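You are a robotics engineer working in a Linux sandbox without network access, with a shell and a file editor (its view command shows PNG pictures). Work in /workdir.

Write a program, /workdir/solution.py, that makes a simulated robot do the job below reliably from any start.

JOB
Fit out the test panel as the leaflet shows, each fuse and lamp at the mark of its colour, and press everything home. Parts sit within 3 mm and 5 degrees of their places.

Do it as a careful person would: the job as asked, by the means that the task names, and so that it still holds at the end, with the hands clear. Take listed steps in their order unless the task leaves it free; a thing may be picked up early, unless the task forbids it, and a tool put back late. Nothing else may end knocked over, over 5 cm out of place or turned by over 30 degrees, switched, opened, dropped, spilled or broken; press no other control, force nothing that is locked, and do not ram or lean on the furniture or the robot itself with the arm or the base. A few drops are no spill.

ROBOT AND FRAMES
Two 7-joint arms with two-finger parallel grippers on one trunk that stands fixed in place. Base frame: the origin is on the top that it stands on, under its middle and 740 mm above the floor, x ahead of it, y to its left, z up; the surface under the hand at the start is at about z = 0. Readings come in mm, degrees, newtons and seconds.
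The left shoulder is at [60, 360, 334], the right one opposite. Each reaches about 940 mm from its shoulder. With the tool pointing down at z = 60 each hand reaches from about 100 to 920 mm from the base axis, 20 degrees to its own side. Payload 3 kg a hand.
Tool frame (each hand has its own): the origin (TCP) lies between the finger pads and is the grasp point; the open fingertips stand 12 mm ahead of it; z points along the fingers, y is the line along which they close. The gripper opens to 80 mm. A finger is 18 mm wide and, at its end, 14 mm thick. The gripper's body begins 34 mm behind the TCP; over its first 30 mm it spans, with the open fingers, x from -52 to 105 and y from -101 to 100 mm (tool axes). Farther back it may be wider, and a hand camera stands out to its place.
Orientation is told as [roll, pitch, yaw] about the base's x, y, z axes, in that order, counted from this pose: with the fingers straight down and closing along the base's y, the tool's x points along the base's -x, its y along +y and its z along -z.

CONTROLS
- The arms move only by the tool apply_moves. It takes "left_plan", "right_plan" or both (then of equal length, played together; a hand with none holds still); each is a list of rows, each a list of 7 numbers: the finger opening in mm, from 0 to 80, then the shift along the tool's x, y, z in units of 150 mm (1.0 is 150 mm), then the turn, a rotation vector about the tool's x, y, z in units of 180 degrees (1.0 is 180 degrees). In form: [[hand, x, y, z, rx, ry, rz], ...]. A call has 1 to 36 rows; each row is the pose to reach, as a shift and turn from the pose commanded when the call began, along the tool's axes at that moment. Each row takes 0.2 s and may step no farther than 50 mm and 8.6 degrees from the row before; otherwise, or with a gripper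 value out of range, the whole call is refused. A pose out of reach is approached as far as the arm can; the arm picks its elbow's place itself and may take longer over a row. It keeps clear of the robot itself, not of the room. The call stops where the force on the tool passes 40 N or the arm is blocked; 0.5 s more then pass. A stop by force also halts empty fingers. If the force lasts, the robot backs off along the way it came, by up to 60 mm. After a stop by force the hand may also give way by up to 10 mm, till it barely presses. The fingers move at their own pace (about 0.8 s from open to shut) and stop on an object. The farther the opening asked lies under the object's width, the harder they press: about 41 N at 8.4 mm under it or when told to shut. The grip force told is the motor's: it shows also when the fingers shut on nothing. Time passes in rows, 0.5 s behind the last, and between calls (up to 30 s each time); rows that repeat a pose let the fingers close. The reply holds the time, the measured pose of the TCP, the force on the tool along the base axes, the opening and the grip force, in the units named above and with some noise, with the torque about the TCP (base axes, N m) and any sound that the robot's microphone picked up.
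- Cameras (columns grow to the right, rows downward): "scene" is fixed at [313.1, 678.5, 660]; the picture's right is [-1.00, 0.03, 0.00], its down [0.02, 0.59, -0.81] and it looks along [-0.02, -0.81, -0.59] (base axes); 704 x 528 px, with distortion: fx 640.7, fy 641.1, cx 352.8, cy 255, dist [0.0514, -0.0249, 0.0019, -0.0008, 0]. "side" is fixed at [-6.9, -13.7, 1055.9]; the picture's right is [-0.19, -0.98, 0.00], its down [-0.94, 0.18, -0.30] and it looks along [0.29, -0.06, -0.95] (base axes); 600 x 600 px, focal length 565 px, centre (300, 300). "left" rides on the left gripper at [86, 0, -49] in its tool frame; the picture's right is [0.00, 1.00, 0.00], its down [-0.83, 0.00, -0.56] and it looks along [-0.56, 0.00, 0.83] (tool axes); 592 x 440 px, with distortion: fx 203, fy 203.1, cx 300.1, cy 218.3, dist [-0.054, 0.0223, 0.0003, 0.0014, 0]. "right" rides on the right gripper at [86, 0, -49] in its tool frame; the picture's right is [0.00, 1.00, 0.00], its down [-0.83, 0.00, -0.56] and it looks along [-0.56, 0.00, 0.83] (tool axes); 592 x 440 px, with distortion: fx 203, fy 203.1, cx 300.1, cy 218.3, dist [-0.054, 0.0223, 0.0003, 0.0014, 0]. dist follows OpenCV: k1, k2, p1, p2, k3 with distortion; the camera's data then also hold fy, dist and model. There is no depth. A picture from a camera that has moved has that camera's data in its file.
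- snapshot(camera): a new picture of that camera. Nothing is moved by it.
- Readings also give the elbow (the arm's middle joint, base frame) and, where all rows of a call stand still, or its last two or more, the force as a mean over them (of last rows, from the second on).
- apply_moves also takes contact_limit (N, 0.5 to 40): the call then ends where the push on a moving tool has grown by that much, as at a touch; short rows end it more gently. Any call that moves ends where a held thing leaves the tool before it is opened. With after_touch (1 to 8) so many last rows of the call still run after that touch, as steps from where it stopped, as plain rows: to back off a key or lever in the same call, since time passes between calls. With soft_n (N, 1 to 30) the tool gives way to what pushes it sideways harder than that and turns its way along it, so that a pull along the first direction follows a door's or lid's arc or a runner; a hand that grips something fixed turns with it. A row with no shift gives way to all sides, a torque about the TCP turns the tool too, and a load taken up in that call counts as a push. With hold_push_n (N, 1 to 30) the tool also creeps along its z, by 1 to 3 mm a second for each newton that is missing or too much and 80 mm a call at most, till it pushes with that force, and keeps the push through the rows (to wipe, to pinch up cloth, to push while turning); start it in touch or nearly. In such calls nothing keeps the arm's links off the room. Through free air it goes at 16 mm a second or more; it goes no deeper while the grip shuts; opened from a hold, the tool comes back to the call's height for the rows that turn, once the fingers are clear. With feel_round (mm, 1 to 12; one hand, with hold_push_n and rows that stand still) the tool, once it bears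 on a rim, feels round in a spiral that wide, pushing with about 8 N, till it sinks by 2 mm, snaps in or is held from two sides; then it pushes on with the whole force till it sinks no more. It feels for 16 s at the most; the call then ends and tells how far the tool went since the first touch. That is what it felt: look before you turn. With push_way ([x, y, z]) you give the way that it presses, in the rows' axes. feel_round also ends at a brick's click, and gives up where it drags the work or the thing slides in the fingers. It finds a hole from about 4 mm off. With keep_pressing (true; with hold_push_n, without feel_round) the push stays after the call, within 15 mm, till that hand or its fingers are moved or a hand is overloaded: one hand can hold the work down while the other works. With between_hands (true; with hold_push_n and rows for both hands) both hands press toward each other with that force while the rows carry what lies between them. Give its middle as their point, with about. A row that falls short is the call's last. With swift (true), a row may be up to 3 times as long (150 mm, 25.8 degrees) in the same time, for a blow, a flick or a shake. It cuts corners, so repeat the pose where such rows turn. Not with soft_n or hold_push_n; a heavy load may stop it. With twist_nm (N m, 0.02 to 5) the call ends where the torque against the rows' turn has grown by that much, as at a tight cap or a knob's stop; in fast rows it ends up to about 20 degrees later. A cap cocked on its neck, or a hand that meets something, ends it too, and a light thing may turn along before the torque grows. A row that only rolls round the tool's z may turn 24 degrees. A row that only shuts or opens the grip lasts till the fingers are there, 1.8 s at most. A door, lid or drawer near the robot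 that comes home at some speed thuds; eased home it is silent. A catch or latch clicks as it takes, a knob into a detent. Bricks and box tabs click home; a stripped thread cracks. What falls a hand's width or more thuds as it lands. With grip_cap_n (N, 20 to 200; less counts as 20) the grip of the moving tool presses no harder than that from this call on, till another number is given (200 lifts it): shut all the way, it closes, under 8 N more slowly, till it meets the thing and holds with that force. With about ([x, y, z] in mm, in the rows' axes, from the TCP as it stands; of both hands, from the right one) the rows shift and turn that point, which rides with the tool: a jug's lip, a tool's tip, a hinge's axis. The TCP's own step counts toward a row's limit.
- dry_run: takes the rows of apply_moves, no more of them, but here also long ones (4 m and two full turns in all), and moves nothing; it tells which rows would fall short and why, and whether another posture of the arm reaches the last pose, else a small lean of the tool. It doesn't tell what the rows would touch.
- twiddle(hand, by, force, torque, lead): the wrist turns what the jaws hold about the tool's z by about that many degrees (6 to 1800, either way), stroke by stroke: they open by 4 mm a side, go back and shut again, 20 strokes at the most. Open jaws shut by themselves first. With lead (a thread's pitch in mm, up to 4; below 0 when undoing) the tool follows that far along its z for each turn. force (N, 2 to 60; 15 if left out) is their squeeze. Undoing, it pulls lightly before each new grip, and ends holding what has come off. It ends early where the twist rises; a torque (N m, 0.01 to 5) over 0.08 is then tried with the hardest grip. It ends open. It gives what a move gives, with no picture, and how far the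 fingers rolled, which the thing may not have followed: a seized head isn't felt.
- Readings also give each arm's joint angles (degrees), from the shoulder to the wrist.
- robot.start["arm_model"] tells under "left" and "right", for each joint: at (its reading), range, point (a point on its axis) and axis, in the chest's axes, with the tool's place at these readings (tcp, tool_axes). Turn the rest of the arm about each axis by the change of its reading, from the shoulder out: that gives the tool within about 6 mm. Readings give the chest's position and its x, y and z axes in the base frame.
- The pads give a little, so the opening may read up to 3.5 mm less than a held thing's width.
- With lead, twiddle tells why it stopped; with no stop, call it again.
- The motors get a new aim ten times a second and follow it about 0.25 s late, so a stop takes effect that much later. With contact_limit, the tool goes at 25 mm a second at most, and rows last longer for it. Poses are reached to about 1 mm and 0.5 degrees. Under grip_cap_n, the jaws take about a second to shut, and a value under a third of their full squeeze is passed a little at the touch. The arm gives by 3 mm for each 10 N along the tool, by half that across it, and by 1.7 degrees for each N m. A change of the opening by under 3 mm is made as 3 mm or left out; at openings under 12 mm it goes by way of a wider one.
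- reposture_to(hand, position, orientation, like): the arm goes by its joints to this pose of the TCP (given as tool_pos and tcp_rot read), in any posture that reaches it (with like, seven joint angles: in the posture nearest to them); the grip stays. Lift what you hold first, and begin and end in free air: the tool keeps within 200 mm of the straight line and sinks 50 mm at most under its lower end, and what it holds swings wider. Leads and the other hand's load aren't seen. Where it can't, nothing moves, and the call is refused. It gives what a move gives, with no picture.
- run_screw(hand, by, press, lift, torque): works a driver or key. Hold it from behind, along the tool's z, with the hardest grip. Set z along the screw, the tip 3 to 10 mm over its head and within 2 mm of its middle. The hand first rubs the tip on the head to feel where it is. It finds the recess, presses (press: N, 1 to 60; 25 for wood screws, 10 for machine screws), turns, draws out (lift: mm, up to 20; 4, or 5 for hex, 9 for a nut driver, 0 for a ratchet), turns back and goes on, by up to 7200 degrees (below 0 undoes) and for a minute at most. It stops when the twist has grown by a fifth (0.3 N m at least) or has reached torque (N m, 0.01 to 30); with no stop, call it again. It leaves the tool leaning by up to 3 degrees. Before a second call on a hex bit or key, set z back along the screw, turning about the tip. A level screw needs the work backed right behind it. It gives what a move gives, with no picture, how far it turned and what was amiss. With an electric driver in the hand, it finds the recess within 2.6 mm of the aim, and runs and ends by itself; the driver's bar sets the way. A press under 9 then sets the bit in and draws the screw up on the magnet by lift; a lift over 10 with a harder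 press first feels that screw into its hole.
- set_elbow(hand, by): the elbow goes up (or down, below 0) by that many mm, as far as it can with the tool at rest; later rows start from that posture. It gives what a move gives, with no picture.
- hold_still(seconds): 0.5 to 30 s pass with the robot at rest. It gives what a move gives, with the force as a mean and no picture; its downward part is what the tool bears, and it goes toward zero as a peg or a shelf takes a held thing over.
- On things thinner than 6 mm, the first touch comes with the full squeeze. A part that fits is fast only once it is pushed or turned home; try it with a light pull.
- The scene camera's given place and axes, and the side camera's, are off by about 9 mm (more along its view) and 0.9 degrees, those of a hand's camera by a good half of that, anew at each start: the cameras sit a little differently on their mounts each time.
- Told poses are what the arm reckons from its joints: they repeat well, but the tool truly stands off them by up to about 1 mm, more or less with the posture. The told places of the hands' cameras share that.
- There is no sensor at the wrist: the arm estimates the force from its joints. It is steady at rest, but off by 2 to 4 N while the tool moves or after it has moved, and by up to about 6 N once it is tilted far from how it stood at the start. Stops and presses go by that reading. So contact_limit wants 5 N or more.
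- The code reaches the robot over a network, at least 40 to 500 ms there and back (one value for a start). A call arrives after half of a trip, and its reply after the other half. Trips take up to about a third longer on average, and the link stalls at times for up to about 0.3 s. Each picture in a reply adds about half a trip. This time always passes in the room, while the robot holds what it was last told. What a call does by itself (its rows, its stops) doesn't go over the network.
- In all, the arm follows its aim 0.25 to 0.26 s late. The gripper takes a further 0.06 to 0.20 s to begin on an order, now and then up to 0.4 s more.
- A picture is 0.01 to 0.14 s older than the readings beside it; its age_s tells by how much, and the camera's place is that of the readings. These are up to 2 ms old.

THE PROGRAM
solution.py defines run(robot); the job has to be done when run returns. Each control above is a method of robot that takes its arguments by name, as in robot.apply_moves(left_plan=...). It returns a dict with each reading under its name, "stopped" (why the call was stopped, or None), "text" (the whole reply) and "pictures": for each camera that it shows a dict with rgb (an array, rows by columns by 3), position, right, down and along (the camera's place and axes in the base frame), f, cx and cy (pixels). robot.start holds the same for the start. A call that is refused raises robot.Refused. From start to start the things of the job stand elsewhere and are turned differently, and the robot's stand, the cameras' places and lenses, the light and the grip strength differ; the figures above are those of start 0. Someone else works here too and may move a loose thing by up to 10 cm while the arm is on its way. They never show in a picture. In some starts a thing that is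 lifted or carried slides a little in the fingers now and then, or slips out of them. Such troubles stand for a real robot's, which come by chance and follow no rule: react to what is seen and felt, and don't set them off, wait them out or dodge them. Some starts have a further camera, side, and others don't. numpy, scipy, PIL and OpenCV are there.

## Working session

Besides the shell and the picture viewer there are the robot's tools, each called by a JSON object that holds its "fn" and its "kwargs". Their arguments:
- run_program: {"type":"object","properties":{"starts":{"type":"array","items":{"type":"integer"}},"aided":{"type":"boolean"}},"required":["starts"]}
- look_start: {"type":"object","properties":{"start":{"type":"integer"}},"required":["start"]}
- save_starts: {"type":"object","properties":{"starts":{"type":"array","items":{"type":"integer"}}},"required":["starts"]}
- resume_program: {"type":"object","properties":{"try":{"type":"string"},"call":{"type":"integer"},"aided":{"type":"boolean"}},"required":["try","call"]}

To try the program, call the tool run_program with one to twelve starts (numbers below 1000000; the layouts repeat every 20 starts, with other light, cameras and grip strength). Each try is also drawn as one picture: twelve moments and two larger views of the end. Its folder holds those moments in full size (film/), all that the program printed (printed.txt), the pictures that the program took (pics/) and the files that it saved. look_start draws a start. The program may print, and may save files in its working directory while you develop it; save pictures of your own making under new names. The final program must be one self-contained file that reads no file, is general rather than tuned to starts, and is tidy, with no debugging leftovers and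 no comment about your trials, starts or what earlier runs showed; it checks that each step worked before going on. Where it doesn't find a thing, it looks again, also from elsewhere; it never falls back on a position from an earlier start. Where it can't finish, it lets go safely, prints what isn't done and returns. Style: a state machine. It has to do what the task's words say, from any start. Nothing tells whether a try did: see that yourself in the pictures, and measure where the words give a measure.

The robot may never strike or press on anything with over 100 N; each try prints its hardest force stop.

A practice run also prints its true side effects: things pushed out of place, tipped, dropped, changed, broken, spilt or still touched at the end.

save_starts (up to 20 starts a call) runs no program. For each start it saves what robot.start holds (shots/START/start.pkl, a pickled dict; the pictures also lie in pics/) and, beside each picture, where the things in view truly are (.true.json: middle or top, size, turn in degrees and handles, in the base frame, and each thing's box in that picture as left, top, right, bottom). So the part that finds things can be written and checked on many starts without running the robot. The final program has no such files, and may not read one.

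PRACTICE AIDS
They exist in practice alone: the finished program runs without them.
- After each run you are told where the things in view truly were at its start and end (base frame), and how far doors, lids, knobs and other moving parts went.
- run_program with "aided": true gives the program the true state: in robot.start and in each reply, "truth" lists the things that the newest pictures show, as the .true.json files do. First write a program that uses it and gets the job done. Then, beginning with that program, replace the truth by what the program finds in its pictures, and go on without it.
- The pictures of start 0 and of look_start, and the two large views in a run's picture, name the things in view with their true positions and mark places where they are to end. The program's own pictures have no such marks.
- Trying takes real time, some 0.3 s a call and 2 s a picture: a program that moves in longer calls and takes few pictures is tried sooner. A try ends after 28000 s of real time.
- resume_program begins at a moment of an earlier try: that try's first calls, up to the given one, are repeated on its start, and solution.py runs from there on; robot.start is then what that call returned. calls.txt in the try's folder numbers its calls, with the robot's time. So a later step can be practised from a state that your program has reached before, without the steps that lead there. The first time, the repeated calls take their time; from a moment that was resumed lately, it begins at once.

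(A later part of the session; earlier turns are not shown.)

```bash
cd /workdir; ls; wc -l src/*.py dev/src_v2/*.py; cat dev/build.sh; cat src/a_geom.py
```

```text
dev
pics
runs
shots
solution.py
src
start0
   159 src/a_geom.py
   145 src/b_models.py
   225 src/c_view.py
   188 src/d_find.py
   182 src/e_arm.py
   624 src/f_job.py
   158 dev/src_v2/a_geom.py
   134 dev/src_v2/b_models.py
   223 dev/src_v2/c_view.py
   163 dev/src_v2/d_find.py
   182 dev/src_v2/e_arm.py
   624 dev/src_v2/f_job.py
  3007 total
#!/bin/bash
# build.sh [extra dev files]: clean program when called with "clean"
cd /workdir
if [ "$1" = clean ]; then cat src/*.py > solution.py; else cat src/*.py dev/harness.py "$@" > solution.py; fi
python -c "import ast;ast.parse(open('solution.py').read())" && wc -l solution.py
"""Fits out the test panel: fuses, covers, lamps, capacitors, knob and relays, in the leaflet's order.

Lengths are in mm, angles in degrees, forces in N. Poses are 4 x 4 matrices in the base frame.
"""
import heapq
from dataclasses import dataclass, field
from enum import Enum, auto
from functools import cached_property, lru_cache
from itertools import permutations, product

import cv2
import numpy as np
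from scipy.optimize import least_squares
from scipy.spatial import ConvexHull
from scipy.spatial.transform import Rotation

inv, norm = np.linalg.inv, np.linalg.norm
DOWN = np.diag([-1.0, 1.0, -1.0, 1.0])


# ---------------------------------------------------------------- poses

def frame(at=(0, 0, 0), yaw=0, pitch=0, roll=0):
    pose = np.eye(4)
    pose[:3, :3] = Rotation.from_euler('xyz', [roll, pitch, yaw], degrees=True).as_matrix()
    pose[:3, 3] = at
    return pose


def tool_frame(at, yaw=0, pitch=0, roll=0):
    """A pose of the tool; with all angles zero the fingers point straight down."""
    return frame(at, yaw, pitch, roll) @ DOWN


def tool_angles(pose):
    """Yaw, pitch and roll of a pose of the tool, or of a stack of poses."""
    m = np.moveaxis(pose @ DOWN, (-2, -1), (0, 1))
    return np.degrees([np.arctan2(m[1, 0], m[0, 0]), -np.arcsin(m[2, 0].clip(-1, 1)), np.arctan2(m[2, 1], m[2, 2])])


def tool_path(start, end, count):
    """So many poses on the straight way to `end`; the hand turns by way of its front."""
    first, last = (np.r_[pose[:3, 3], tool_angles(pose)] for pose in (start, end))
    return [tool_frame(stop[:3], *stop[3:]) for stop in np.linspace(first, last, count + 1)[1:]]


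def shifted(pose, x=0, y=0, z=0):
    moved = pose.copy()
    moved[:3, 3] += (x, y, z)
    return moved


def nudged(pose, change, pivot):
    """The pose shifted by change[:3] and turned by the rotation vector change[3:], both in the pivot's frame."""
    step = np.eye(4)
    step[:3, :3] = cv2.Rodrigues(np.radians(change[3:]))[0]
    step[:3, 3] = change[:3]
    return pivot @ step @ inv(pivot) @ pose


def placed(pose, points):
    return np.asarray(points, float) @ pose[:3, :3].T + pose[:3, 3]


def turn_between(a, b):
    return Rotation.from_matrix(a[:3, :3].T @ b[:3, :3]).as_rotvec(degrees=True)


def tilt_of(pose):
    return np.degrees(np.arccos(np.clip(pose[2, 2], -1, 1)))


def wrapped(angle, period=360):
    return (angle + period / 2) % period - period / 2


def heading(direction):
    return np.degrees(np.arctan2(direction[1], direction[0]))


# ---------------------------------------------------------------- shapes

class Solid:
    """A convex piece spanned by rings of points; `rims` are rings that show as edges inside its outline."""

    def __init__(self, rings, colour=None, rims=(), traced=True):
        self.rings, self.colour, self.rims, self.traced = np.array(rings, float), colour, rims, traced
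        self.points = self.rings.reshape(-1, 3)
        self.middle = self.points.mean(0)
        self.radius = norm(self.points - self.middle, axis=1).max()
        flat = len(rings) == 1
        self.planes = None if flat else np.unique(ConvexHull(self.points).equations.round(4), axis=0)

    def moved(self, pose):
        return Solid(placed(pose, self.rings), self.colour, self.rims, self.traced)


def lathe(x, y, profile, **looks):
    """An upright round solid from (height, radius) pairs; a single pair gives a flat disc."""
    a = np.linspace(0, 2 * np.pi, 28, endpoint=False)
    return Solid([np.c_[x + r * np.cos(a), y + r * np.sin(a), z + 0 * a] for z, r in profile], **looks)


def block(x, y, profile, corner=0.0, **looks):
    """An upright box from (height, length, width) triples, its corners cut off by `corner`."""
    sx, sy = np.repeat([1, -1, -1, 1], 2), np.repeat([1, 1, -1, -1], 2)
    cut = corner * np.array([0, 1, 1, 0, 0, 1, 1, 0])
    return Solid([np.c_[x + sx * (a / 2 - cut), y + sy * (b / 2 - corner + cut), z + 0 * cut]
                  for z, a, b in profile], **looks)


def drum(x, y, low, high, radius, **looks):
    return lathe(x, y, [(low, radius), (high, radius)], **looks)


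def box(x, y, low, high, length, width, **looks):
    return block(x, y, [(low, length, width), (high, length, width)], **looks)


@dataclass(eq=False)
class Body:
    solids: list
    pose: np.ndarray
    level: bool = False     # it rests squarely on a floor of known height

    @property
    def middle(self):
        return placed(self.pose, self.solids[0].middle)

    @property
    def points(self):
        return placed(self.pose, np.vstack([solid.points for solid in self.solids]))

    def contains(self, points, margin):
        local = placed(inv(self.pose), points)
        return np.any([(local @ solid.planes[:, :3].T + solid.planes[:, 3]).max(1) < margin
                       for solid in self.solids if solid.planes is not None], axis=0)


def hidden(points, eye, body, margin):
    """Which of the points are covered by the body, grown by the margin, as seen from the eye."""
    back = inv(body.pose)
    eye = placed(back, eye)
    sight = placed(back, points) - eye
    length = norm(sight, axis=1)
    sight /= length[:, None]
    covered = np.zeros(len(points), bool)
    for solid in body.solids:
        if solid.planes is None:
            continue
        centre = solid.middle - eye
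        near = np.flatnonzero(centre @ centre - (sight @ centre) ** 2 < (solid.radius + 3) ** 2)
        if len(near):
            slope = sight[near] @ solid.planes[:, :3].T + 1e-12
            cross = (margin - solid.planes[:, :3] @ eye - solid.planes[:, 3]) / slope
            enter = np.where(slope < 0, cross, -np.inf).max(1)
            leave = np.where(slope > 0, cross, np.inf).min(1)
            covered[near] |= (enter < leave) & (enter < length[near]) & (enter > 0)
    return covered
```

```bash
cd /workdir; cat src/b_models.py src/c_view.py
```

```text
@lru_cache
def hand_solids(opening):
    """The fingers and the gripper's body in the tool frame."""
    solids = [box(0, 0, -90, -34, 42, 202), box(-36, 0, -100, -37, 32, 44), box(80, 0, -75, -34, 50, 50),
              box(0, 0, -220, -100, 110, 110, corner=30)]
    for side in (-1, 1):
        def section(z, inner, outer, width):
            return [(x * width / 2, side * (opening / 2 + y), z) for x in (-1, 1) for y in (inner, outer)]
        solids += [Solid([section(12, 0, 13.5, 18), section(-8, 0, 16, 18)]),
                   Solid([section(-6, 5, 16, 20), section(-34, 22, 36, 22)])]
    return solids


@lru_cache
def hand_points(opening):
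    """Points all over the hand's surface."""
    points = []
    for solid in hand_solids(opening):
        corners = solid.points[ConvexHull(solid.points).simplices]
        for a, b, c in corners:
            u, v = np.meshgrid(*(np.linspace(0, 1, int(norm(side) / 5) + 2) for side in (b - a, c - a)))
            inside = u + v < 1.001
            points.append(a + np.outer(u[inside], b - a) + np.outer(v[inside], c - a))
    points = np.vstack(points)
    return points[np.unique((points / 2.5).round(), axis=0, return_index=True)[1]]


COLOURS = ('red', 'yellow', 'blue')
COLUMNS = (122, 64, 6)
MARK_X, FUSE_X, LAMP_X, CAN_X, RELAY_X = 20, -40, 58, 58, -62
ROWS = (-58, -122)
KNOB_AT = (-2, -90)
BOARD_TOP, PANEL_TOP = 12, 36
BOARD = box(45, 0, -PANEL_TOP, BOARD_TOP - PANEL_TOP, 310, 780)
PLATE = box(0, 0, BOARD_TOP - PANEL_TOP, -1.5, 189.5, 309.5, corner=1.5)


def fittings(marks):
    """What is on the bare panel, with marks of these colours. Its origin is the middle of the panel's top."""
    solids = [lathe(x, y, [(0.5, 3.5)]) for x, y in product((-87, 87), (-147, 147))]
    for y, colour in zip(COLUMNS, marks):
        solids += [block(MARK_X, y, [(0.4, 24.3, 24.3)], colour=colour),
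                   box(FUSE_X, y, 0.5, 9.2, 65.8, 26.8, corner=1.5, colour='white'),
                   lathe(LAMP_X, y, [(13.5, 7.7)]), drum(LAMP_X, y, 0, 13.5, 13.3, traced=False)]
        solids += [box(FUSE_X + x, y, 9, 25, 17, 21, colour='yellow', traced=False) for x in (-22, 22)]
    for y, outer, inner in zip(ROWS, (21.6, 17.1), (17.9, 13.3)):
        solids += [lathe(CAN_X, y, [(15.2, outer)]), lathe(CAN_X, y, [(15.2, inner)]),
                   drum(CAN_X, y, 0, 15.2, outer, traced=False),
                   box(RELAY_X, y, 0, 11.9, 37.9, 31.9, corner=1.5, colour='white')]
        solids += [lathe(RELAY_X + x, y + side, [(11.9, 2.2)]) for x, side in ((10, 0), (-8, 8), (-8, -8))]
    return solids + [lathe(*KNOB_AT, [(5.2, 12)]), drum(*KNOB_AT, 0, 20, 4.5, traced=False)]


@dataclass(eq=False)
class Kind:
    """A kind of part. Its frame stands at its foot, z up; the first solid is the one it is known by."""
    name: str
    solids: list
    period: int             # it looks alike after a turn of so much about z; 0 if it is round
    widths: dict            # its width between the fingers, by the tool's turn against it
    grips: tuple            # heights of the grasp point over its foot, best first
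    seated: float           # height of its foot over the panel when it is home
    entry: float            # how far above home it can first touch its socket
    push: float
    clicks: bool = True
    holder: tuple = ()      # what it is laid out in, in its own frame
    raised: float = 0       # how far that holds its foot off the board
    fallen: tuple = ()      # (pitch, roll) in which it may lie after a fall
    axis: int = None        # which of its axes it is round about
    plain: float = 1        # how plainly it stands out against wood

    @property
    def stances(self):
        """The poses in which it can rest on a level floor, upright first."""
        poses = [frame(pitch=pitch, roll=roll) for pitch, roll in [(0, 0), *self.fallen]]
        return [shifted(pose, z=-Body(self.solids, pose).points[:, 2].min()) for pose in poses]

    def unspun(self, body):
        """The body with a standard turn about the axis that it is round about; that turn cannot be seen."""
        if self.axis is None:
            return body
        direction = body.pose[:3, self.axis]
        towards, slope = heading(direction), np.degrees(np.arcsin(direction[2].clip(-1, 1)))
        pose = frame(body.middle, towards, 45 * self.axis - slope)
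        if self.axis == 2 and abs(slope) > 45:
            pose = pose @ frame(yaw=-np.sign(slope) * towards)
        return Body(body.solids, pose @ frame(-self.solids[0].middle))

    def settled(self, body, ground):
        """The body in the nearest pose in which it rests squarely, in its holder or on a floor of that height."""
        body, choices = self.unspun(body), []
        for stance in self.stances + [frame((0, 0, self.raised))]:
            axis = 0 if abs(stance[2, 0]) < 0.5 else 2
            pose = frame((0, 0, ground), heading(body.pose[:3, axis]) - heading(stance[:3, axis])) @ stance
            shift = body.middle - placed(pose, self.solids[0].middle)
            choices.append((norm(turn_between(pose, body.pose)) + 2 * abs(shift[2]), shifted(pose, *shift[:2])))
        return Body(body.solids, min(choices, key=lambda choice: choice[0])[1], level=True)


ROUND = range(-180, 180, 15)


def fuse_kind(colour):
    caps = [lathe(0, 0, [(end * 15.5, 6.9), (end * 24.9, 6.9), (end * 25.6, 6)], rims=[0]) for end in (-1, 1)]
    solids = [solid.moved(frame((0, 0, 7), pitch=90)) for solid in [drum(0, 0, -15.5, 15.5, 6.7, colour=colour)] + caps]
    cradle = [box(x, 0, -5, 7, 8, 22, traced=False) for x in (-20, 20)]
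    return Kind(f'{colour} fuse', solids, 180, {0: 13, 180: 13}, (13,), 13, 12, 22,
                holder=cradle, raised=5, axis=0)


def lamp_kind(colour):
    solids = [lathe(0, 0, [(14, 11.1), (27.7, 11.1), (33, 9.8), (37, 6.6), (38.4, 3)], colour=colour),
              drum(0, 0, 0, 14, 7)]
    return Kind(f'{colour} lamp', solids, 0, dict.fromkeys(ROUND, 21), (31, 27), 1, 14, 20,
                holder=[box(0, 0, 0, 14, 30, 66, traced=False)], fallen=[(90, 0)], axis=2)


def can_kind(name, radius, height, side, top, plain):
    solids = [lathe(0, 0, [(0, radius), (height - 0.9, radius), (height, radius - 0.9)], colour=side),
              lathe(0, 0, [(height + 0.8, radius - 1.5)], colour=top, traced=bool(top)),
              box(0, 0, height, height + 8, 6, 15, traced=False)]
    return Kind(name, solids, 0, dict.fromkeys(ROUND, 2 * radius), (height - 12, height - 7), 0, 16, 20,
                clicks=False, fallen=[(90, 0)], axis=2, plain=plain)


FUSES = {colour: fuse_kind(colour) for colour in COLOURS}
LAMPS = {colour: lamp_kind(colour) for colour in COLOURS}
BIG_CAN = can_kind('big capacitor', 17.4, 62.3, 'grey', 'brown', 0.7)
SMALL_CAN = can_kind('small capacitor', 12.9, 50.3, 'black', None, 0.9)
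COVER = Kind('fuse cover',
             [block(0, 0, [(0, 72.4, 34.4), (32, 72.4, 34.4), (33, 71.4, 32.4)], corner=1.5, colour='white'),
              block(0, 0, [(33, 37.2, 14.8), (41.5, 37.2, 14.8), (42.5, 35.2, 12.8)], corner=1, colour='white')],
             180, {0: 34, 180: 34, 90: 72.6, -90: 72.6}, (32, 25, 18), 0, 29, 24, fallen=[(0, 90), (90, 0)])
KNOB = Kind('knob', [lathe(0, 0, [(11.3, 14.1), (13, 16), (21.6, 16), (25.8, 12.2)], colour='red'),
                     drum(0, 0, 0.5, 11.3, 8.8, colour='red')],
            0, dict.fromkeys(ROUND, 31), (20, 25, 16), 10, 11, 22, fallen=[(90, 0), (60, 0), (180, 0)], axis=2)
RELAY = Kind('relay',
             [block(0, 0, [(17.2, 33.4, 27.4), (52.3, 33.4, 27.4), (53.1, 31.8, 25.8)], corner=0.8, colour='orange'),
              block(-10.9, 0, [(54.1, 6, 14)], colour='white'), box(0, 0, 11.5, 17.2, 33.4, 27.6, colour='black'),
              box(1, 0, 0, 11, 22, 20, traced=False)],
             360, {0: 27, 180: 27, 90: 33, -90: 33}, (36, 43), 2, 11, 25,
             holder=[box(0, 0, -1, 12, 44, 38, traced=False)], raised=1,
             fallen=[(90, 0), (-90, 0), (0, 90), (0, -90), (180, 0)])


# ---------------------------------------------------------------- pictures

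def camera_frame(picture):
    pose = np.eye(4)
    axes = np.column_stack([picture['right'], picture['down'], picture['along']])
    pose[:3, :3] = Rotation.from_matrix(axes).as_matrix()
    pose[:3, 3] = picture['position']
    return pose


def sample(image, pixels):
    """Bilinear values of an image at a 2-D array of pixel positions."""
    return cv2.remap(image, pixels.astype(np.float32), None, cv2.INTER_LINEAR, borderMode=cv2.BORDER_REPLICATE)


def colour_map(rgb, white, colour):
    def ramp(value, zero, one):
        return np.clip((value - zero) / (one - zero), 0, 1)

    red, green, blue = np.moveaxis(np.log(rgb / white + 0.04), -1, 0)
    redness, yellowness = red - green, green - blue
    light = green - np.median(green)
    if colour == 'red':
        match = ramp(redness - 0.6 * yellowness, 0.3, 0.6)
    elif colour == 'orange':
        match = ramp(redness, 0.3, 0.45) * ramp(yellowness, 0.28, 0.45)
    elif colour == 'yellow':
        match = ramp(yellowness, 0.42, 0.7) * ramp(redness, 0.45, 0.33)
    elif colour == 'blue':
        match = ramp(redness + yellowness, 0.05, -0.4)
    elif colour == 'white':
        match = ramp(redness + yellowness, 0.38, 0.2) * ramp(light, -0.9, -0.3)
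    elif colour == 'brown':
        match = ramp(light, -0.1, -0.8) * ramp(redness, 0.65, 0.5)
    elif colour == 'black':
        match = ramp(np.abs(redness + yellowness), 0.45, 0.2) * ramp(light, 0.1, -0.5)
    else:
        match = ramp(np.abs(redness + yellowness), 0.45, 0.12)
    return match.astype(np.float32)


@dataclass
class Camera:
    """What is known of a hand camera: its told seat on the tool, the error of that, and its colour cast."""
    seat: np.ndarray
    error: np.ndarray
    white: np.ndarray


class View:
    """A picture of a hand camera."""

    def __init__(self, picture, camera, opening):
        self.camera = camera
        self.rgb = cv2.GaussianBlur(picture['rgb'].astype(np.float32), (0, 0), 0.6)
        self.size = np.array(self.rgb.shape[1::-1])
        self.focal = np.array([picture['f'], picture.get('fy', picture['f'])])
        self.centre = np.array([picture['cx'], picture['cy']])
        self.dist = np.array(picture.get('dist', np.zeros(5)), float)
        self.told = camera_frame(picture)
        self.tool = self.told @ inv(camera.seat)
        self.hand = Body(hand_solids(round(opening)), self.tool)
        self.maps = {}

    @property
    def pose(self):
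        return self.told @ self.camera.error

    def lens(self, points):
        """Pixels of points given in the camera's own frame."""
        x, y = np.moveaxis(points[..., :2] / np.maximum(points[..., 2:], 1), -1, 0).clip(-2.5, 2.5)
        k1, k2, p1, p2, k3 = self.dist
        r = x * x + y * y
        bend = 1 + r * (k1 + r * (k2 + r * k3))
        return np.stack([x * bend + 2 * p1 * x * y + p2 * (r + 2 * x * x),
                         y * bend + p1 * (r + 2 * y * y) + 2 * p2 * x * y], -1) * self.focal + self.centre

    def project(self, points):
        return self.lens(placed(inv(self.pose), points))

    def ground(self, pixels, height):
        """Where the lines of sight through the pixels meet a level plane."""
        flat = (np.reshape(pixels, (-1, 1, 2)) - self.centre) / self.focal
        flat = cv2.undistortPoints(flat, np.eye(3), self.dist).reshape(-1, 2)
        rays = np.c_[flat, np.ones(len(flat))] @ self.pose[:3, :3].T
        eye = self.pose[:3, 3]
        return eye + rays * ((height - eye[2]) / np.minimum(rays[:, 2:], -0.05))

    def shows(self, points, others=()):
        """Which of the points lie in the picture, covered neither by the hand nor by the other bodies."""
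        pixels = self.project(points)
        seen = ((pixels > 6) & (pixels < self.size - 6)).all(1)
        for body, margin in [(self.hand, 1.5)] + [(other, 0.7) for other in others]:
            seen &= ~hidden(points, self.pose[:3, 3], body, margin)
        return seen

    @cached_property
    def free(self):
        """A map that is 1 where the hand is not in the way."""
        columns, rows = np.meshgrid(*(np.arange(1.5, n, 4) for n in self.size))
        points = self.ground(np.stack([columns, rows], -1), self.pose[2, 3] - 300)
        free = ~hidden(points, self.pose[:3, 3], self.hand, 2).reshape(rows.shape)
        return cv2.resize(free.astype(np.float32), tuple(self.size))

    def likeness(self, colour, known=()):
        """A map, from 0 to 1, of how well each pixel matches a colour, leaving out known things of that colour."""
        if colour not in self.maps:
            self.maps[colour] = colour_map(self.rgb, self.camera.white, colour) * self.free
        match = self.maps[colour].copy()
        for body in known:
            for solid in body.solids:
                seen = placed(inv(self.pose) @ body.pose, solid.points)
                if solid.colour == colour and seen[:, 2].min() > 20:
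                    cv2.fillConvexPoly(match, cv2.convexHull(self.lens(seen).round().astype(np.int32)), 0)
        return match


@dataclass
class Outline:
    """Points on a body's visible edges, in its own frame, with their outward normals in the picture."""
    points: np.ndarray
    normals: np.ndarray
    solid: np.ndarray

    def only(self, keep):
        return Outline(self.points[keep], self.normals[keep], self.solid[keep])


def outline(view, body, others=(), gap=2.5):
    to_camera = inv(view.pose) @ body.pose
    starts, ends, owner = [], [], []
    for index, solid in enumerate(body.solids):
        if not solid.traced:
            continue
        seen = placed(to_camera, solid.points)
        flat = (seen[:, :2] / np.maximum(seen[:, 2:], 1)).astype(np.float32)
        count = solid.rings.shape[1]
        loops = [cv2.convexHull(flat, returnPoints=False).ravel()]
        for rim in solid.rims:
            first = rim % len(solid.rings) * count
            ring = np.arange(first, first + count)
            loops.append(ring if cv2.contourArea(flat[ring], True) > 0 else ring[::-1])
        for a, b in sorted({pair for loop in loops for pair in zip(loop, np.roll(loop, -1))}):
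            starts.append(solid.points[a])
            ends.append(solid.points[b])
            owner.append(index)
    starts, steps = np.array(starts), np.array(ends) - starts
    lengths = norm(view.lens(placed(to_camera, starts + steps)) - view.lens(placed(to_camera, starts)), axis=1)
    lengths = lengths.clip(1e-6, 600)
    marks = np.arange(gap / 2, lengths.sum(), gap)
    edge = np.searchsorted(np.cumsum(lengths), marks).clip(0, len(lengths) - 1)
    points = starts[edge] + steps[edge] * (1 - (np.cumsum(lengths)[edge] - marks) / lengths[edge])[:, None]
    along = view.lens(placed(to_camera, points + 0.01 * steps[edge])) - view.lens(placed(to_camera, points))
    normals = along[:, ::-1] * (1, -1) / (norm(along, axis=1, keepdims=True) + 1e-12)
    world = placed(body.pose, points)
    keep = view.shows(world, others) & ~hidden(world, view.pose[:3, 3], body, -0.25)
    return Outline(points, normals, np.array(owner)[edge]).only(keep)


def find_edges(view, pixels, normals, reach):
    """The offset along each normal to the nearest clear edge, and a weight from 0 to 1 for its contrast."""
    offsets = np.arange(-reach - 1.25, reach + 1.26, 0.25)
    profile = sample(view.rgb, pixels[:, None] + normals[:, None] * offsets[:, None])
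    profile *= 6 / np.sqrt(profile.mean((1, 2), keepdims=True) + 20)
    slope = cv2.GaussianBlur(norm(profile[:, 6:] - profile[:, :-6], axis=2), (9, 1), 1.5)
    offsets = offsets[3:-3]
    left, peak, right = slope[:, :-2], slope[:, 1:-1], slope[:, 2:]
    merit = peak * ((peak >= left) & (peak >= right)) * np.exp(-0.5 * (offsets[1:-1] / reach) ** 2)
    rows, best = np.arange(len(pixels)), merit.argmax(1)
    left, peak, right = left[rows, best], peak[rows, best], right[rows, best]
    fine = 0.125 * np.clip((left - right) / (left - 2 * peak + right - 1e-9), -1, 1)
    return offsets[best + 1] + fine, np.clip((peak - 2) / 10, 0, 1) * (merit[rows, best] > 0)


def fit_edges(traces, to_camera, spread, reaches):
    """Parameters, near zero within `spread`, that lay outlines on the edges in their pictures.

    `traces` pairs views with outlines; to_camera(parameters, view) carries an outline into a camera's frame.
    Also returns the share of the outline that ends up on an edge.
    """
    traces = [(view, line) for view, line in traces if len(line.points)]
    spread = np.array(spread, float)
    values = np.zeros(len(spread))
    total = sum(len(line.points) for _, line in traces)
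    if total < 12:
        return values, 0.0
    noise = 0.3 * np.sqrt(total / (25 * len(traces)) + 1)

    def pixels(scaled):
        return [view.lens(placed(to_camera(scaled * spread, view), line.points)) for view, line in traces]

    normals = np.vstack([line.normals for _, line in traces])
    for reach in reaches:
        now = pixels(values)
        found = [find_edges(view, at, line.normals, reach) for (view, line), at in zip(traces, now)]
        offset, weight = np.hstack(found)
        goal = (np.vstack(now) * normals).sum(1) + offset

        def misses(scaled):
            return (np.vstack(pixels(scaled)) * normals).sum(1) - goal

        def residuals(scaled):
            miss, soft = misses(scaled), reach / 4
            return np.r_[np.sign(miss) * soft * np.sqrt(np.log1p((miss / soft) ** 2)) * weight / noise, scaled]

        values = least_squares(residuals, values, max_nfev=6, x_scale='jac').x
    return values * spread, float(np.mean(np.minimum(2 * weight, 1) * (np.abs(misses(values)) < 0.7)))


def fit_pose(views, body, spread, others=(), reaches=(3, 2, 1.5), pivot=None, within=np.inf):
    """The body with its pose refined against the pictures, and the share of its outline that they bear out.

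    `spread` tells how far it may be off: shifts along and turns about the axes of the pivot (by default the base
    axes at its middle). Only edges `within` that distance of the pivot count.
    """
    pivot = frame(body.middle) if pivot is None else pivot
    traces = []
    for view in views:
        line = outline(view, body, others)
        traces.append((view, line.only(norm(placed(body.pose, line.points) - pivot[:3, 3], axis=1) < within)))
    backs = {view: inv(view.pose) for view in views}
    change, support = fit_edges(traces, lambda x, view: backs[view] @ nudged(body.pose, x, pivot), spread, reaches)
    return Body(body.solids, nudged(body.pose, change, pivot)), support
```

```bash
cd /workdir; cat src/d_find.py src/e_arm.py
```

```text
# ---------------------------------------------------------------- finding things

class Contrast:
    """Scores a pose of a part by how much better its colours fit just inside its outline than just outside."""

    def __init__(self, solids, views, known):
        self.views = views
        self.colours = np.array([solid.colour or '' for solid in solids])
        self.maps = {(view, colour): view.likeness(colour, known)
                     for view in views for colour in set(self.colours) - {''}}

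    def nearest(self, point, count=3):
        ranges = {view: norm(view.pose[:3, 3] - point) for view in self.views if view.shows(point[None])[0]}
        return [view for view in sorted(ranges, key=ranges.get)[:count] if ranges[view] < 1.5 * min(ranges.values())]

    def __call__(self, body, views, others=(), shifts=np.zeros((1, 3)), depth=2.5):
        total, count = np.zeros(len(shifts)), 0
        for view in views:
            line = outline(view, body, others, gap=3)
            for index in np.unique(line.solid[self.colours[line.solid] != '']):
                piece = line.only(line.solid == index)
                pixels = view.project(placed(body.pose, piece.points) + shifts[:, None])
                match, out = self.maps[view, self.colours[index]], depth * piece.normals
                stands_out = index == 0 or self.colours[index] != self.colours[0]
                total += (sample(match, pixels - out) - (sample(match, pixels + out) if stands_out else 1)).sum(1)
                count += len(piece.points) * stands_out
        return total / (count + 3)

    def score(self, body, views, others=()):
        """How well the pictures bear a pose out, by colours and by edges; details count for it or against it."""
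        merit, count = 0, 3
        for view in views:
            line = outline(view, body, others)
            if len(line.points):
                offset, weight = find_edges(view, view.project(placed(body.pose, line.points)), line.normals, 1.5)
                detail = line.solid > 0
                merit += (np.minimum(2 * weight, 1) * (np.abs(offset) < 0.7) - 0.3 * detail).sum()
                count += max((~detail).sum(), 0.7 * len(detail))
        return float(self(body, views, others)[0] + merit / count) / 2


def sighting(kind, body, views, others, slack, floor=None):
    """(score, body): a part fitted to the pictures from a pose that is right within about `slack`.

    Its height and tilt stay as they are, unless there are several pictures and floor(points) tells the height of
    the floor: then it is taken to rest squarely on that, or to lean on something if that fits clearly better.
    """
    contrast = Contrast(kind.solids, views, others)

    def fitted(start, loose):
        spin = 4 if kind.period or 20 < tilt_of(start.pose) < 160 else 0.01
        spread, found = (slack, slack, *((slack, 4, 4) if loose else (0.01,) * 3), spin), start
        for reaches in ((4, 3), (2, 1.5)):
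            found, _ = fit_pose(views, found, spread, others, reaches)
        found.level = start.level and not loose
        return contrast.score(found, views, others) / kind.plain, found

    if not floor or len(views) < 2:
        return fitted(body, loose=False)
    score, leaning = fitted(body, loose=True)
    sunk = (floor(leaning.points) - leaning.points[:, 2]).max() > 4
    return max(fitted(kind.settled(leaning, floor(leaning.middle)), loose=False),
               (score - 0.06 - 0.15 * sunk, kind.unspun(leaning)), key=lambda entry: entry[0])


def likely_spots(contrast, spots, blur):
    """Of a grid of points, those where the part's colour stands out in the pictures, at most one in each tile."""
    match, seen = np.zeros((2, *spots.shape[:2]), np.float32)
    for view in contrast.views:
        pixels = view.project(spots)
        weight = sample(view.free, pixels) * ((pixels > 0) & (pixels < view.size)).all(-1)
        weight *= (200 / norm(spots - view.pose[:3, 3], axis=-1)) ** 3
        match += weight * sample(contrast.maps[view, contrast.colours[0]], pixels)
        seen += weight
    match /= seen + 0.02
    merit = cv2.GaussianBlur(match, (0, 0), blur) - cv2.GaussianBlur(match, (0, 0), 5 * blur)
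    found = []
    while len(found) < 16 and merit.max() > 0.12:
        best = spots[np.unravel_index(merit.argmax(), merit.shape)]
        found.append(best)
        merit[np.abs(spots - best)[..., :2].max(-1) < 16] = 0
    return found


def find_part(kind, views, stances, area, floor, known):
    """Sightings (score, body) of a part of this kind, best first.

    `stances` are the poses in which it may rest on a level floor, floor(points) gives that floor's height, and
    `area` is the lowest and highest (x, y) to search. From more than one picture its height and tilt are found too.
    """
    contrast = Contrast(kind.solids, views, known)
    step = 3
    grid = np.stack(np.meshgrid(*(np.arange(low, high, step) for low, high in zip(*area)), 0.0), -1)[:, :, 0]
    grid[..., 2] = floor(grid)
    around = np.arange(-12, 12.1, 3)
    rough = []
    for stance in stances:
        middle = placed(stance, kind.solids[0].middle)
        upright = abs(stance[2, 2]) > 0.99
        for spot in likely_spots(contrast, grid + (0, 0, middle[2]), kind.solids[0].radius / 5 / step):
            near = contrast.nearest(spot)
            shifts = np.array(list(product(around, around, (0, 8, 16) if len(near) > 1 else (0,))))
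            for yaw in range(0, (kind.period or 1) if upright else 360, 15):
                body = Body(kind.solids, frame(spot, yaw) @ shifted(stance, *-middle), level=True)
                scores = contrast(body, near, shifts=shifts)
                body.pose = shifted(body.pose, *shifts[scores.argmax()])
                rough.append((scores.max(), body, near))
    rough.sort(key=lambda entry: -entry[0])
    sightings, tried = [], []
    for score, body, near in rough:
        if score < 0.5 * rough[0][0] or len(tried) == 12:
            break
        if any(norm(body.middle - other.middle) < 14 and norm(turn_between(body.pose, other.pose)) < 50
               for other in tried):
            continue
        tried.append(body)
        sightings.append(sighting(kind, body, near, known, 4, floor))
    return sorted(sightings, key=lambda entry: -entry[0])


def marks_in(view):
    """For each colour, the pixels at the middles of the patches that could be a mark of the panel."""
    found = {}
    for colour in COLOURS:
        _, _, stats, middles = cv2.connectedComponentsWithStats((view.likeness(colour) > 0.5).astype(np.uint8))
        found[colour] = []
        for size, middle in zip(stats[1:, cv2.CC_STAT_AREA], middles[1:]):
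            here, right, below = view.ground(middle + [(0, 0), (1, 0), (0, 1)], PANEL_TOP)
            if 350 < size * norm(np.cross(right - here, below - here)) < 900:
                found[colour].append(here)
    return found


def find_panel(views, fitted=()):
    """The panel and the colours of its marks, from three colour patches in a row; None if there are none.

    `fitted` are the parts that are on it, in its own frame.
    """
    best, best_support = None, 0.5
    for view in views:
        found = marks_in(view)
        for marks in permutations(COLOURS):
            for first, second, third in product(*(found[colour] for colour in marks)):
                if abs(norm(first - third) - (COLUMNS[0] - COLUMNS[2])) > 10 or norm(first + third - 2 * second) > 10:
                    continue
                pose = frame(second, heading(first - third) - 90) @ frame((-MARK_X, -COLUMNS[1], 0))
                panel = Body(fittings(marks), pose)
                for reaches, within in (((4, 3), 80), ((4, 3), 140), ((3, 2, 1.5), np.inf)):
                    parts = [Body(part.solids, panel.pose @ part.pose) for part in fitted]
                    panel, support = fit_pose([view], panel, (8, 8, 8, 1, 1, 2), parts, reaches, frame(second), within)
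                if support > best_support:
                    best, best_support = (panel, marks), support
    return best


def calibrate(camera, views, panel):
    """Finds the error of a camera's seat, and its white, from pictures of the panel taken at different angles.

    Returns the panel as this camera places it, and how well the pictures agree with that.
    """
    spread = np.array([5, 5, 5, 1, 1, 1, 8, 8, 1, 0.1, 0.1, 2])
    corners = np.array(list(product((-60, 60), (-120, 120), (0,))))

    def to_camera(x, view):
        return inv(view.told @ nudged(camera.error, x[:6], camera.error)) @ nudged(panel.pose, x[6:], panel.pose)

    def adopt(x):
        camera.error = nudged(camera.error, x[:6], camera.error)
        return Body(panel.solids, nudged(panel.pose, x[6:], panel.pose))

    seen = {view: view.project(placed(found[0].pose, corners)) for view in views if (found := find_panel([view]))}
    if len(seen) < 3:
        return panel, 0.0

    def misses(x):
        return np.hstack([(view.lens(placed(to_camera(x, view), corners)) - seen[view]).ravel() for view in seen]
                         + [x / spread])

    panel = adopt(least_squares(misses, 0 * spread, loss='soft_l1').x)
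    change, support = fit_edges([(view, outline(view, panel, gap=4)) for view in views], to_camera, spread,
                                (3, 2, 1.5, 1.5))
    panel = adopt(change)
    porcelain = placed(panel.pose, [(FUSE_X, y, 9) for y in COLUMNS])
    whites = [sample(view.rgb, view.project(porcelain)[None])[0][view.shows(porcelain)] for view in views]
    camera.white = np.median(np.vstack(whites + [camera.white]), axis=0)
    return panel, support


# ---------------------------------------------------------------- moving

class Relief:
    """The heights of known things, as a map with one cell a millimetre."""
    CORNER, SIZE = np.array([-100, -900]), np.array([1000, 1800])

    def __init__(self, bodies):
        self.maps = {0: np.zeros(self.SIZE, np.float32)}
        pieces = [placed(body.pose, solid.points) for body in bodies for solid in body.solids]
        for points in sorted(pieces, key=lambda points: points[:, 2].max()):
            cells = (points[:, :2] - self.CORNER).round().astype(np.int32)
            cv2.fillConvexPoly(self.maps[0], cv2.convexHull(cells[:, ::-1].copy()), float(points[:, 2].max()))

    def under(self, points, margin=0):
        """The greatest height within the margin of each point."""
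        if margin not in self.maps:
            self.maps[margin] = cv2.dilate(self.maps[0], np.ones((2 * margin + 1,) * 2, np.uint8))
        cells = (points[..., :2] - self.CORNER).round().astype(int).clip(0, self.SIZE - 1)
        return self.maps[margin][cells[..., 0], cells[..., 1]]

    def gap(self, points, margin):
        return (points[:, 2] - self.under(points, margin)).min()


class Arm:
    """One arm. `pose` is where its tool reads, `aim` where it is commanded to be."""

    def __init__(self, robot, side):
        self.robot, self.side = robot, side
        self.sign = 1 if side == 'left' else -1
        self.shoulder = np.array([60, 360 * self.sign])
        self.clicks = 0
        self.read(robot.start)
        self.aim, self.asked = self.pose, min(self.opening, 80)
        picture = robot.start['pictures'][side]
        self.camera = Camera(inv(self.pose) @ camera_frame(picture), np.eye(4), np.ones(3))

    def read(self, reply):
        self.pose = tool_frame(reply[f'{self.side}_tool_pos'], *reply[f'{self.side}_tcp_rot'][::-1])
        self.opening = reply[f'{self.side}_opening']
        self.stopped = bool(reply['stopped'])
        self.clicks += any(line.startswith('heard') and 'snap' in line for line in reply['text'].splitlines())

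    def rows(self, poses):
        back = inv(self.aim)
        rows = [[self.asked, *(back @ pose)[:3, 3] / 150, *turn_between(self.aim, pose) / 180] for pose in poses]
        return {f'{self.side}_plan': np.array(rows, float).tolist()}

    def play(self, poses, **options):
        """Plays rows. Small misses are mostly noise, so they move the reckoned aim only in part."""
        self.read(self.robot.apply_moves(**self.rows(poses), **options))
        last = poses[-1]
        miss = np.r_[(inv(last) @ self.pose)[:3, 3], turn_between(last, self.pose)]
        self.aim = self.pose if self.stopped or np.abs(miss).max() > 1 else nudged(last, 0.3 * miss, last)

    def move(self, target, step=40, **options):
        """Goes straight to a pose; tells whether it got there."""
        turn = np.abs(tool_angles(target) - tool_angles(self.aim)).sum()
        path = tool_path(self.aim, target, int(max(norm((target - self.aim)[:3, 3]) / step, turn / 7.5)) + 1)
        for leg in np.array_split(np.array(path), len(path) // 22 + 1):
            self.play([*leg, leg[-1]], **options)
            if self.stopped or norm((leg[-1] - self.pose)[:3, 3]) > 6:
                return False
        return norm(turn_between(self.pose, target)) < 3

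    def feel(self, target, step=5, limit=8):
        """As move, but it stops at a touch."""
        return self.move(target, step, contact_limit=limit)

    def rise(self, height):
        return self.move(shifted(self.aim, z=height), step=15)

    def set_fingers(self, opening):
        self.asked = min(opening, 80)
        self.play([self.aim] * 3)

    def push_down(self, force, rows, **options):
        self.play([self.aim] * rows, hold_push_n=force, push_way=(-self.aim[2, :3]).tolist(), **options)

    def ease(self):
        """Takes most of the push off the tool."""
        self.push_down(5, 6, soft_n=3)

    def reaches(self, stops):
        """Whether the arm could go through these poses in turn."""
        path = [pose for start, end in zip([self.aim, *stops], stops) for pose in tool_path(start, end, 3)]
        try:
            return 'every row is in reach' in self.robot.dry_run(**self.rows(path))['text']
        except self.robot.Refused:
            return False

    def look(self):
        return View(self.robot.snapshot(camera=self.side)['pictures'][self.side], self.camera, self.opening)

    def lookout(self, x, y, z=240):
        return tool_frame((x, y, z), pitch=25)

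    def strain(self, tools):
        """How awkward poses of the tool are for this arm; infinite where they are out of the question."""
        yaw, pitch, roll = tool_angles(tools)
        wrist = norm(tools[..., :2, 3] - 300 * tools[..., :2, 2] - self.shoulder, axis=-1)
        cost = np.abs(wrist - wrist.clip(330, 620)) + 0.5 * np.abs(pitch - 15) + 0.2 * np.abs(yaw) + np.abs(roll)
        return np.where((np.abs(yaw) < 155) & (-45 < pitch) & (pitch < 75) & (np.abs(roll) < 25), cost, np.inf)


# ---------------------------------------------------------------- planning

SPARE_AT_PICK, SPARE_AT_PLACE = 14, 8       # how much wider than the part the fingers stand


@dataclass
class Route:
    """How a part is to be moved: by which arm, held how, and to which pose."""
    arm: Arm
    grip: np.ndarray        # the tool in the part's frame
    width: float
    goal: np.ndarray


def hand_at(tool, opening):
    return placed(tool, hand_points(round(min(opening, 80))))


def crowding(tool, opening, relief):
    """A cost for the hand being close to things; infinite where it would touch them."""
    points = hand_at(tool, opening)
    return next((cost for margin, room, cost in ((6, 4, 0), (3, 2.5, 12), (2, 1, 40))
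                 if relief.gap(points, margin) > room), np.inf)


def grips_of(kind):
    """Ways to hold a part, as (cost, the tool in the part's frame, width)."""
    for (turn, width), (rank, height), pitch, back in product(kind.widths.items(), enumerate(kind.grips),
                                                              range(-120, 121, 5), (0, 3, 6)):
        cost = 15 * rank + 1.5 * back ** 2 + 60 * (width > 60) + (0.02 if kind.period else 0) * abs(turn % 180)
        yield cost, tool_frame((0, 0, height), turn, pitch) @ frame((0, 0, -back)), width


def find_route(arms, kind, body, goals, relief, failed):
    """The handiest route that takes a part to one of the goals, given as (cost, pose); None if there is none.

    Routes are ranked by strain first; the slower checks are made only on those that come up on top.
    `failed` lists picks, as (arm, tool), that went wrong; picks like those are the last choice.
    """
    costs, grips, widths = map(np.array, zip(*grips_of(kind)))
    extras, places = map(np.array, zip(*goals))
    picks = body.pose @ grips
    queue = []
    for number, arm in enumerate(arms):
        at_pick = costs + arm.strain(picks)
        for tool in (tool for other, tool in failed if other is arm):
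            at_pick += 80 * ((picks[:, :3, :3] * tool[:3, :3]).sum((1, 2)) > 2.93)
        for grip in np.flatnonzero(at_pick < np.inf):
            totals = at_pick[grip] + extras + arm.strain(places @ grips[grip])
            queue += [(totals[goal], 0, number, grip, goal) for goal in np.flatnonzero(totals < np.inf)]

    @lru_cache(None)
    def pick_crowding(grip):
        opening = widths[grip] + SPARE_AT_PICK
        in_the_way = body.contains(hand_at(picks[grip], opening), 1.5).any()
        return np.inf if in_the_way else crowding(picks[grip], opening, relief)

    @lru_cache(None)
    def can_pick(number, grip):
        return arms[number].reaches([shifted(picks[grip], z=80), picks[grip]])

    heapq.heapify(queue)
    asked = 0
    while queue and asked + can_pick.cache_info().misses < 250:
        cost, stage, number, grip, goal = heapq.heappop(queue)
        pick, place = picks[grip], places[goal] @ grips[grip]
        if stage < 2:
            cost += crowding(place, widths[grip] + SPARE_AT_PLACE, relief) if stage else pick_crowding(grip)
            if cost < np.inf:
                heapq.heappush(queue, (cost, stage + 1, number, grip, goal))
        elif can_pick(number, grip):
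            asked += 1
            if arms[number].reaches([shifted(pick, z=80), pick, shifted(pick, z=80), shifted(place, z=80), place]):
                return Route(arms[number], grips[grip], widths[grip], places[goal])
    return None
```

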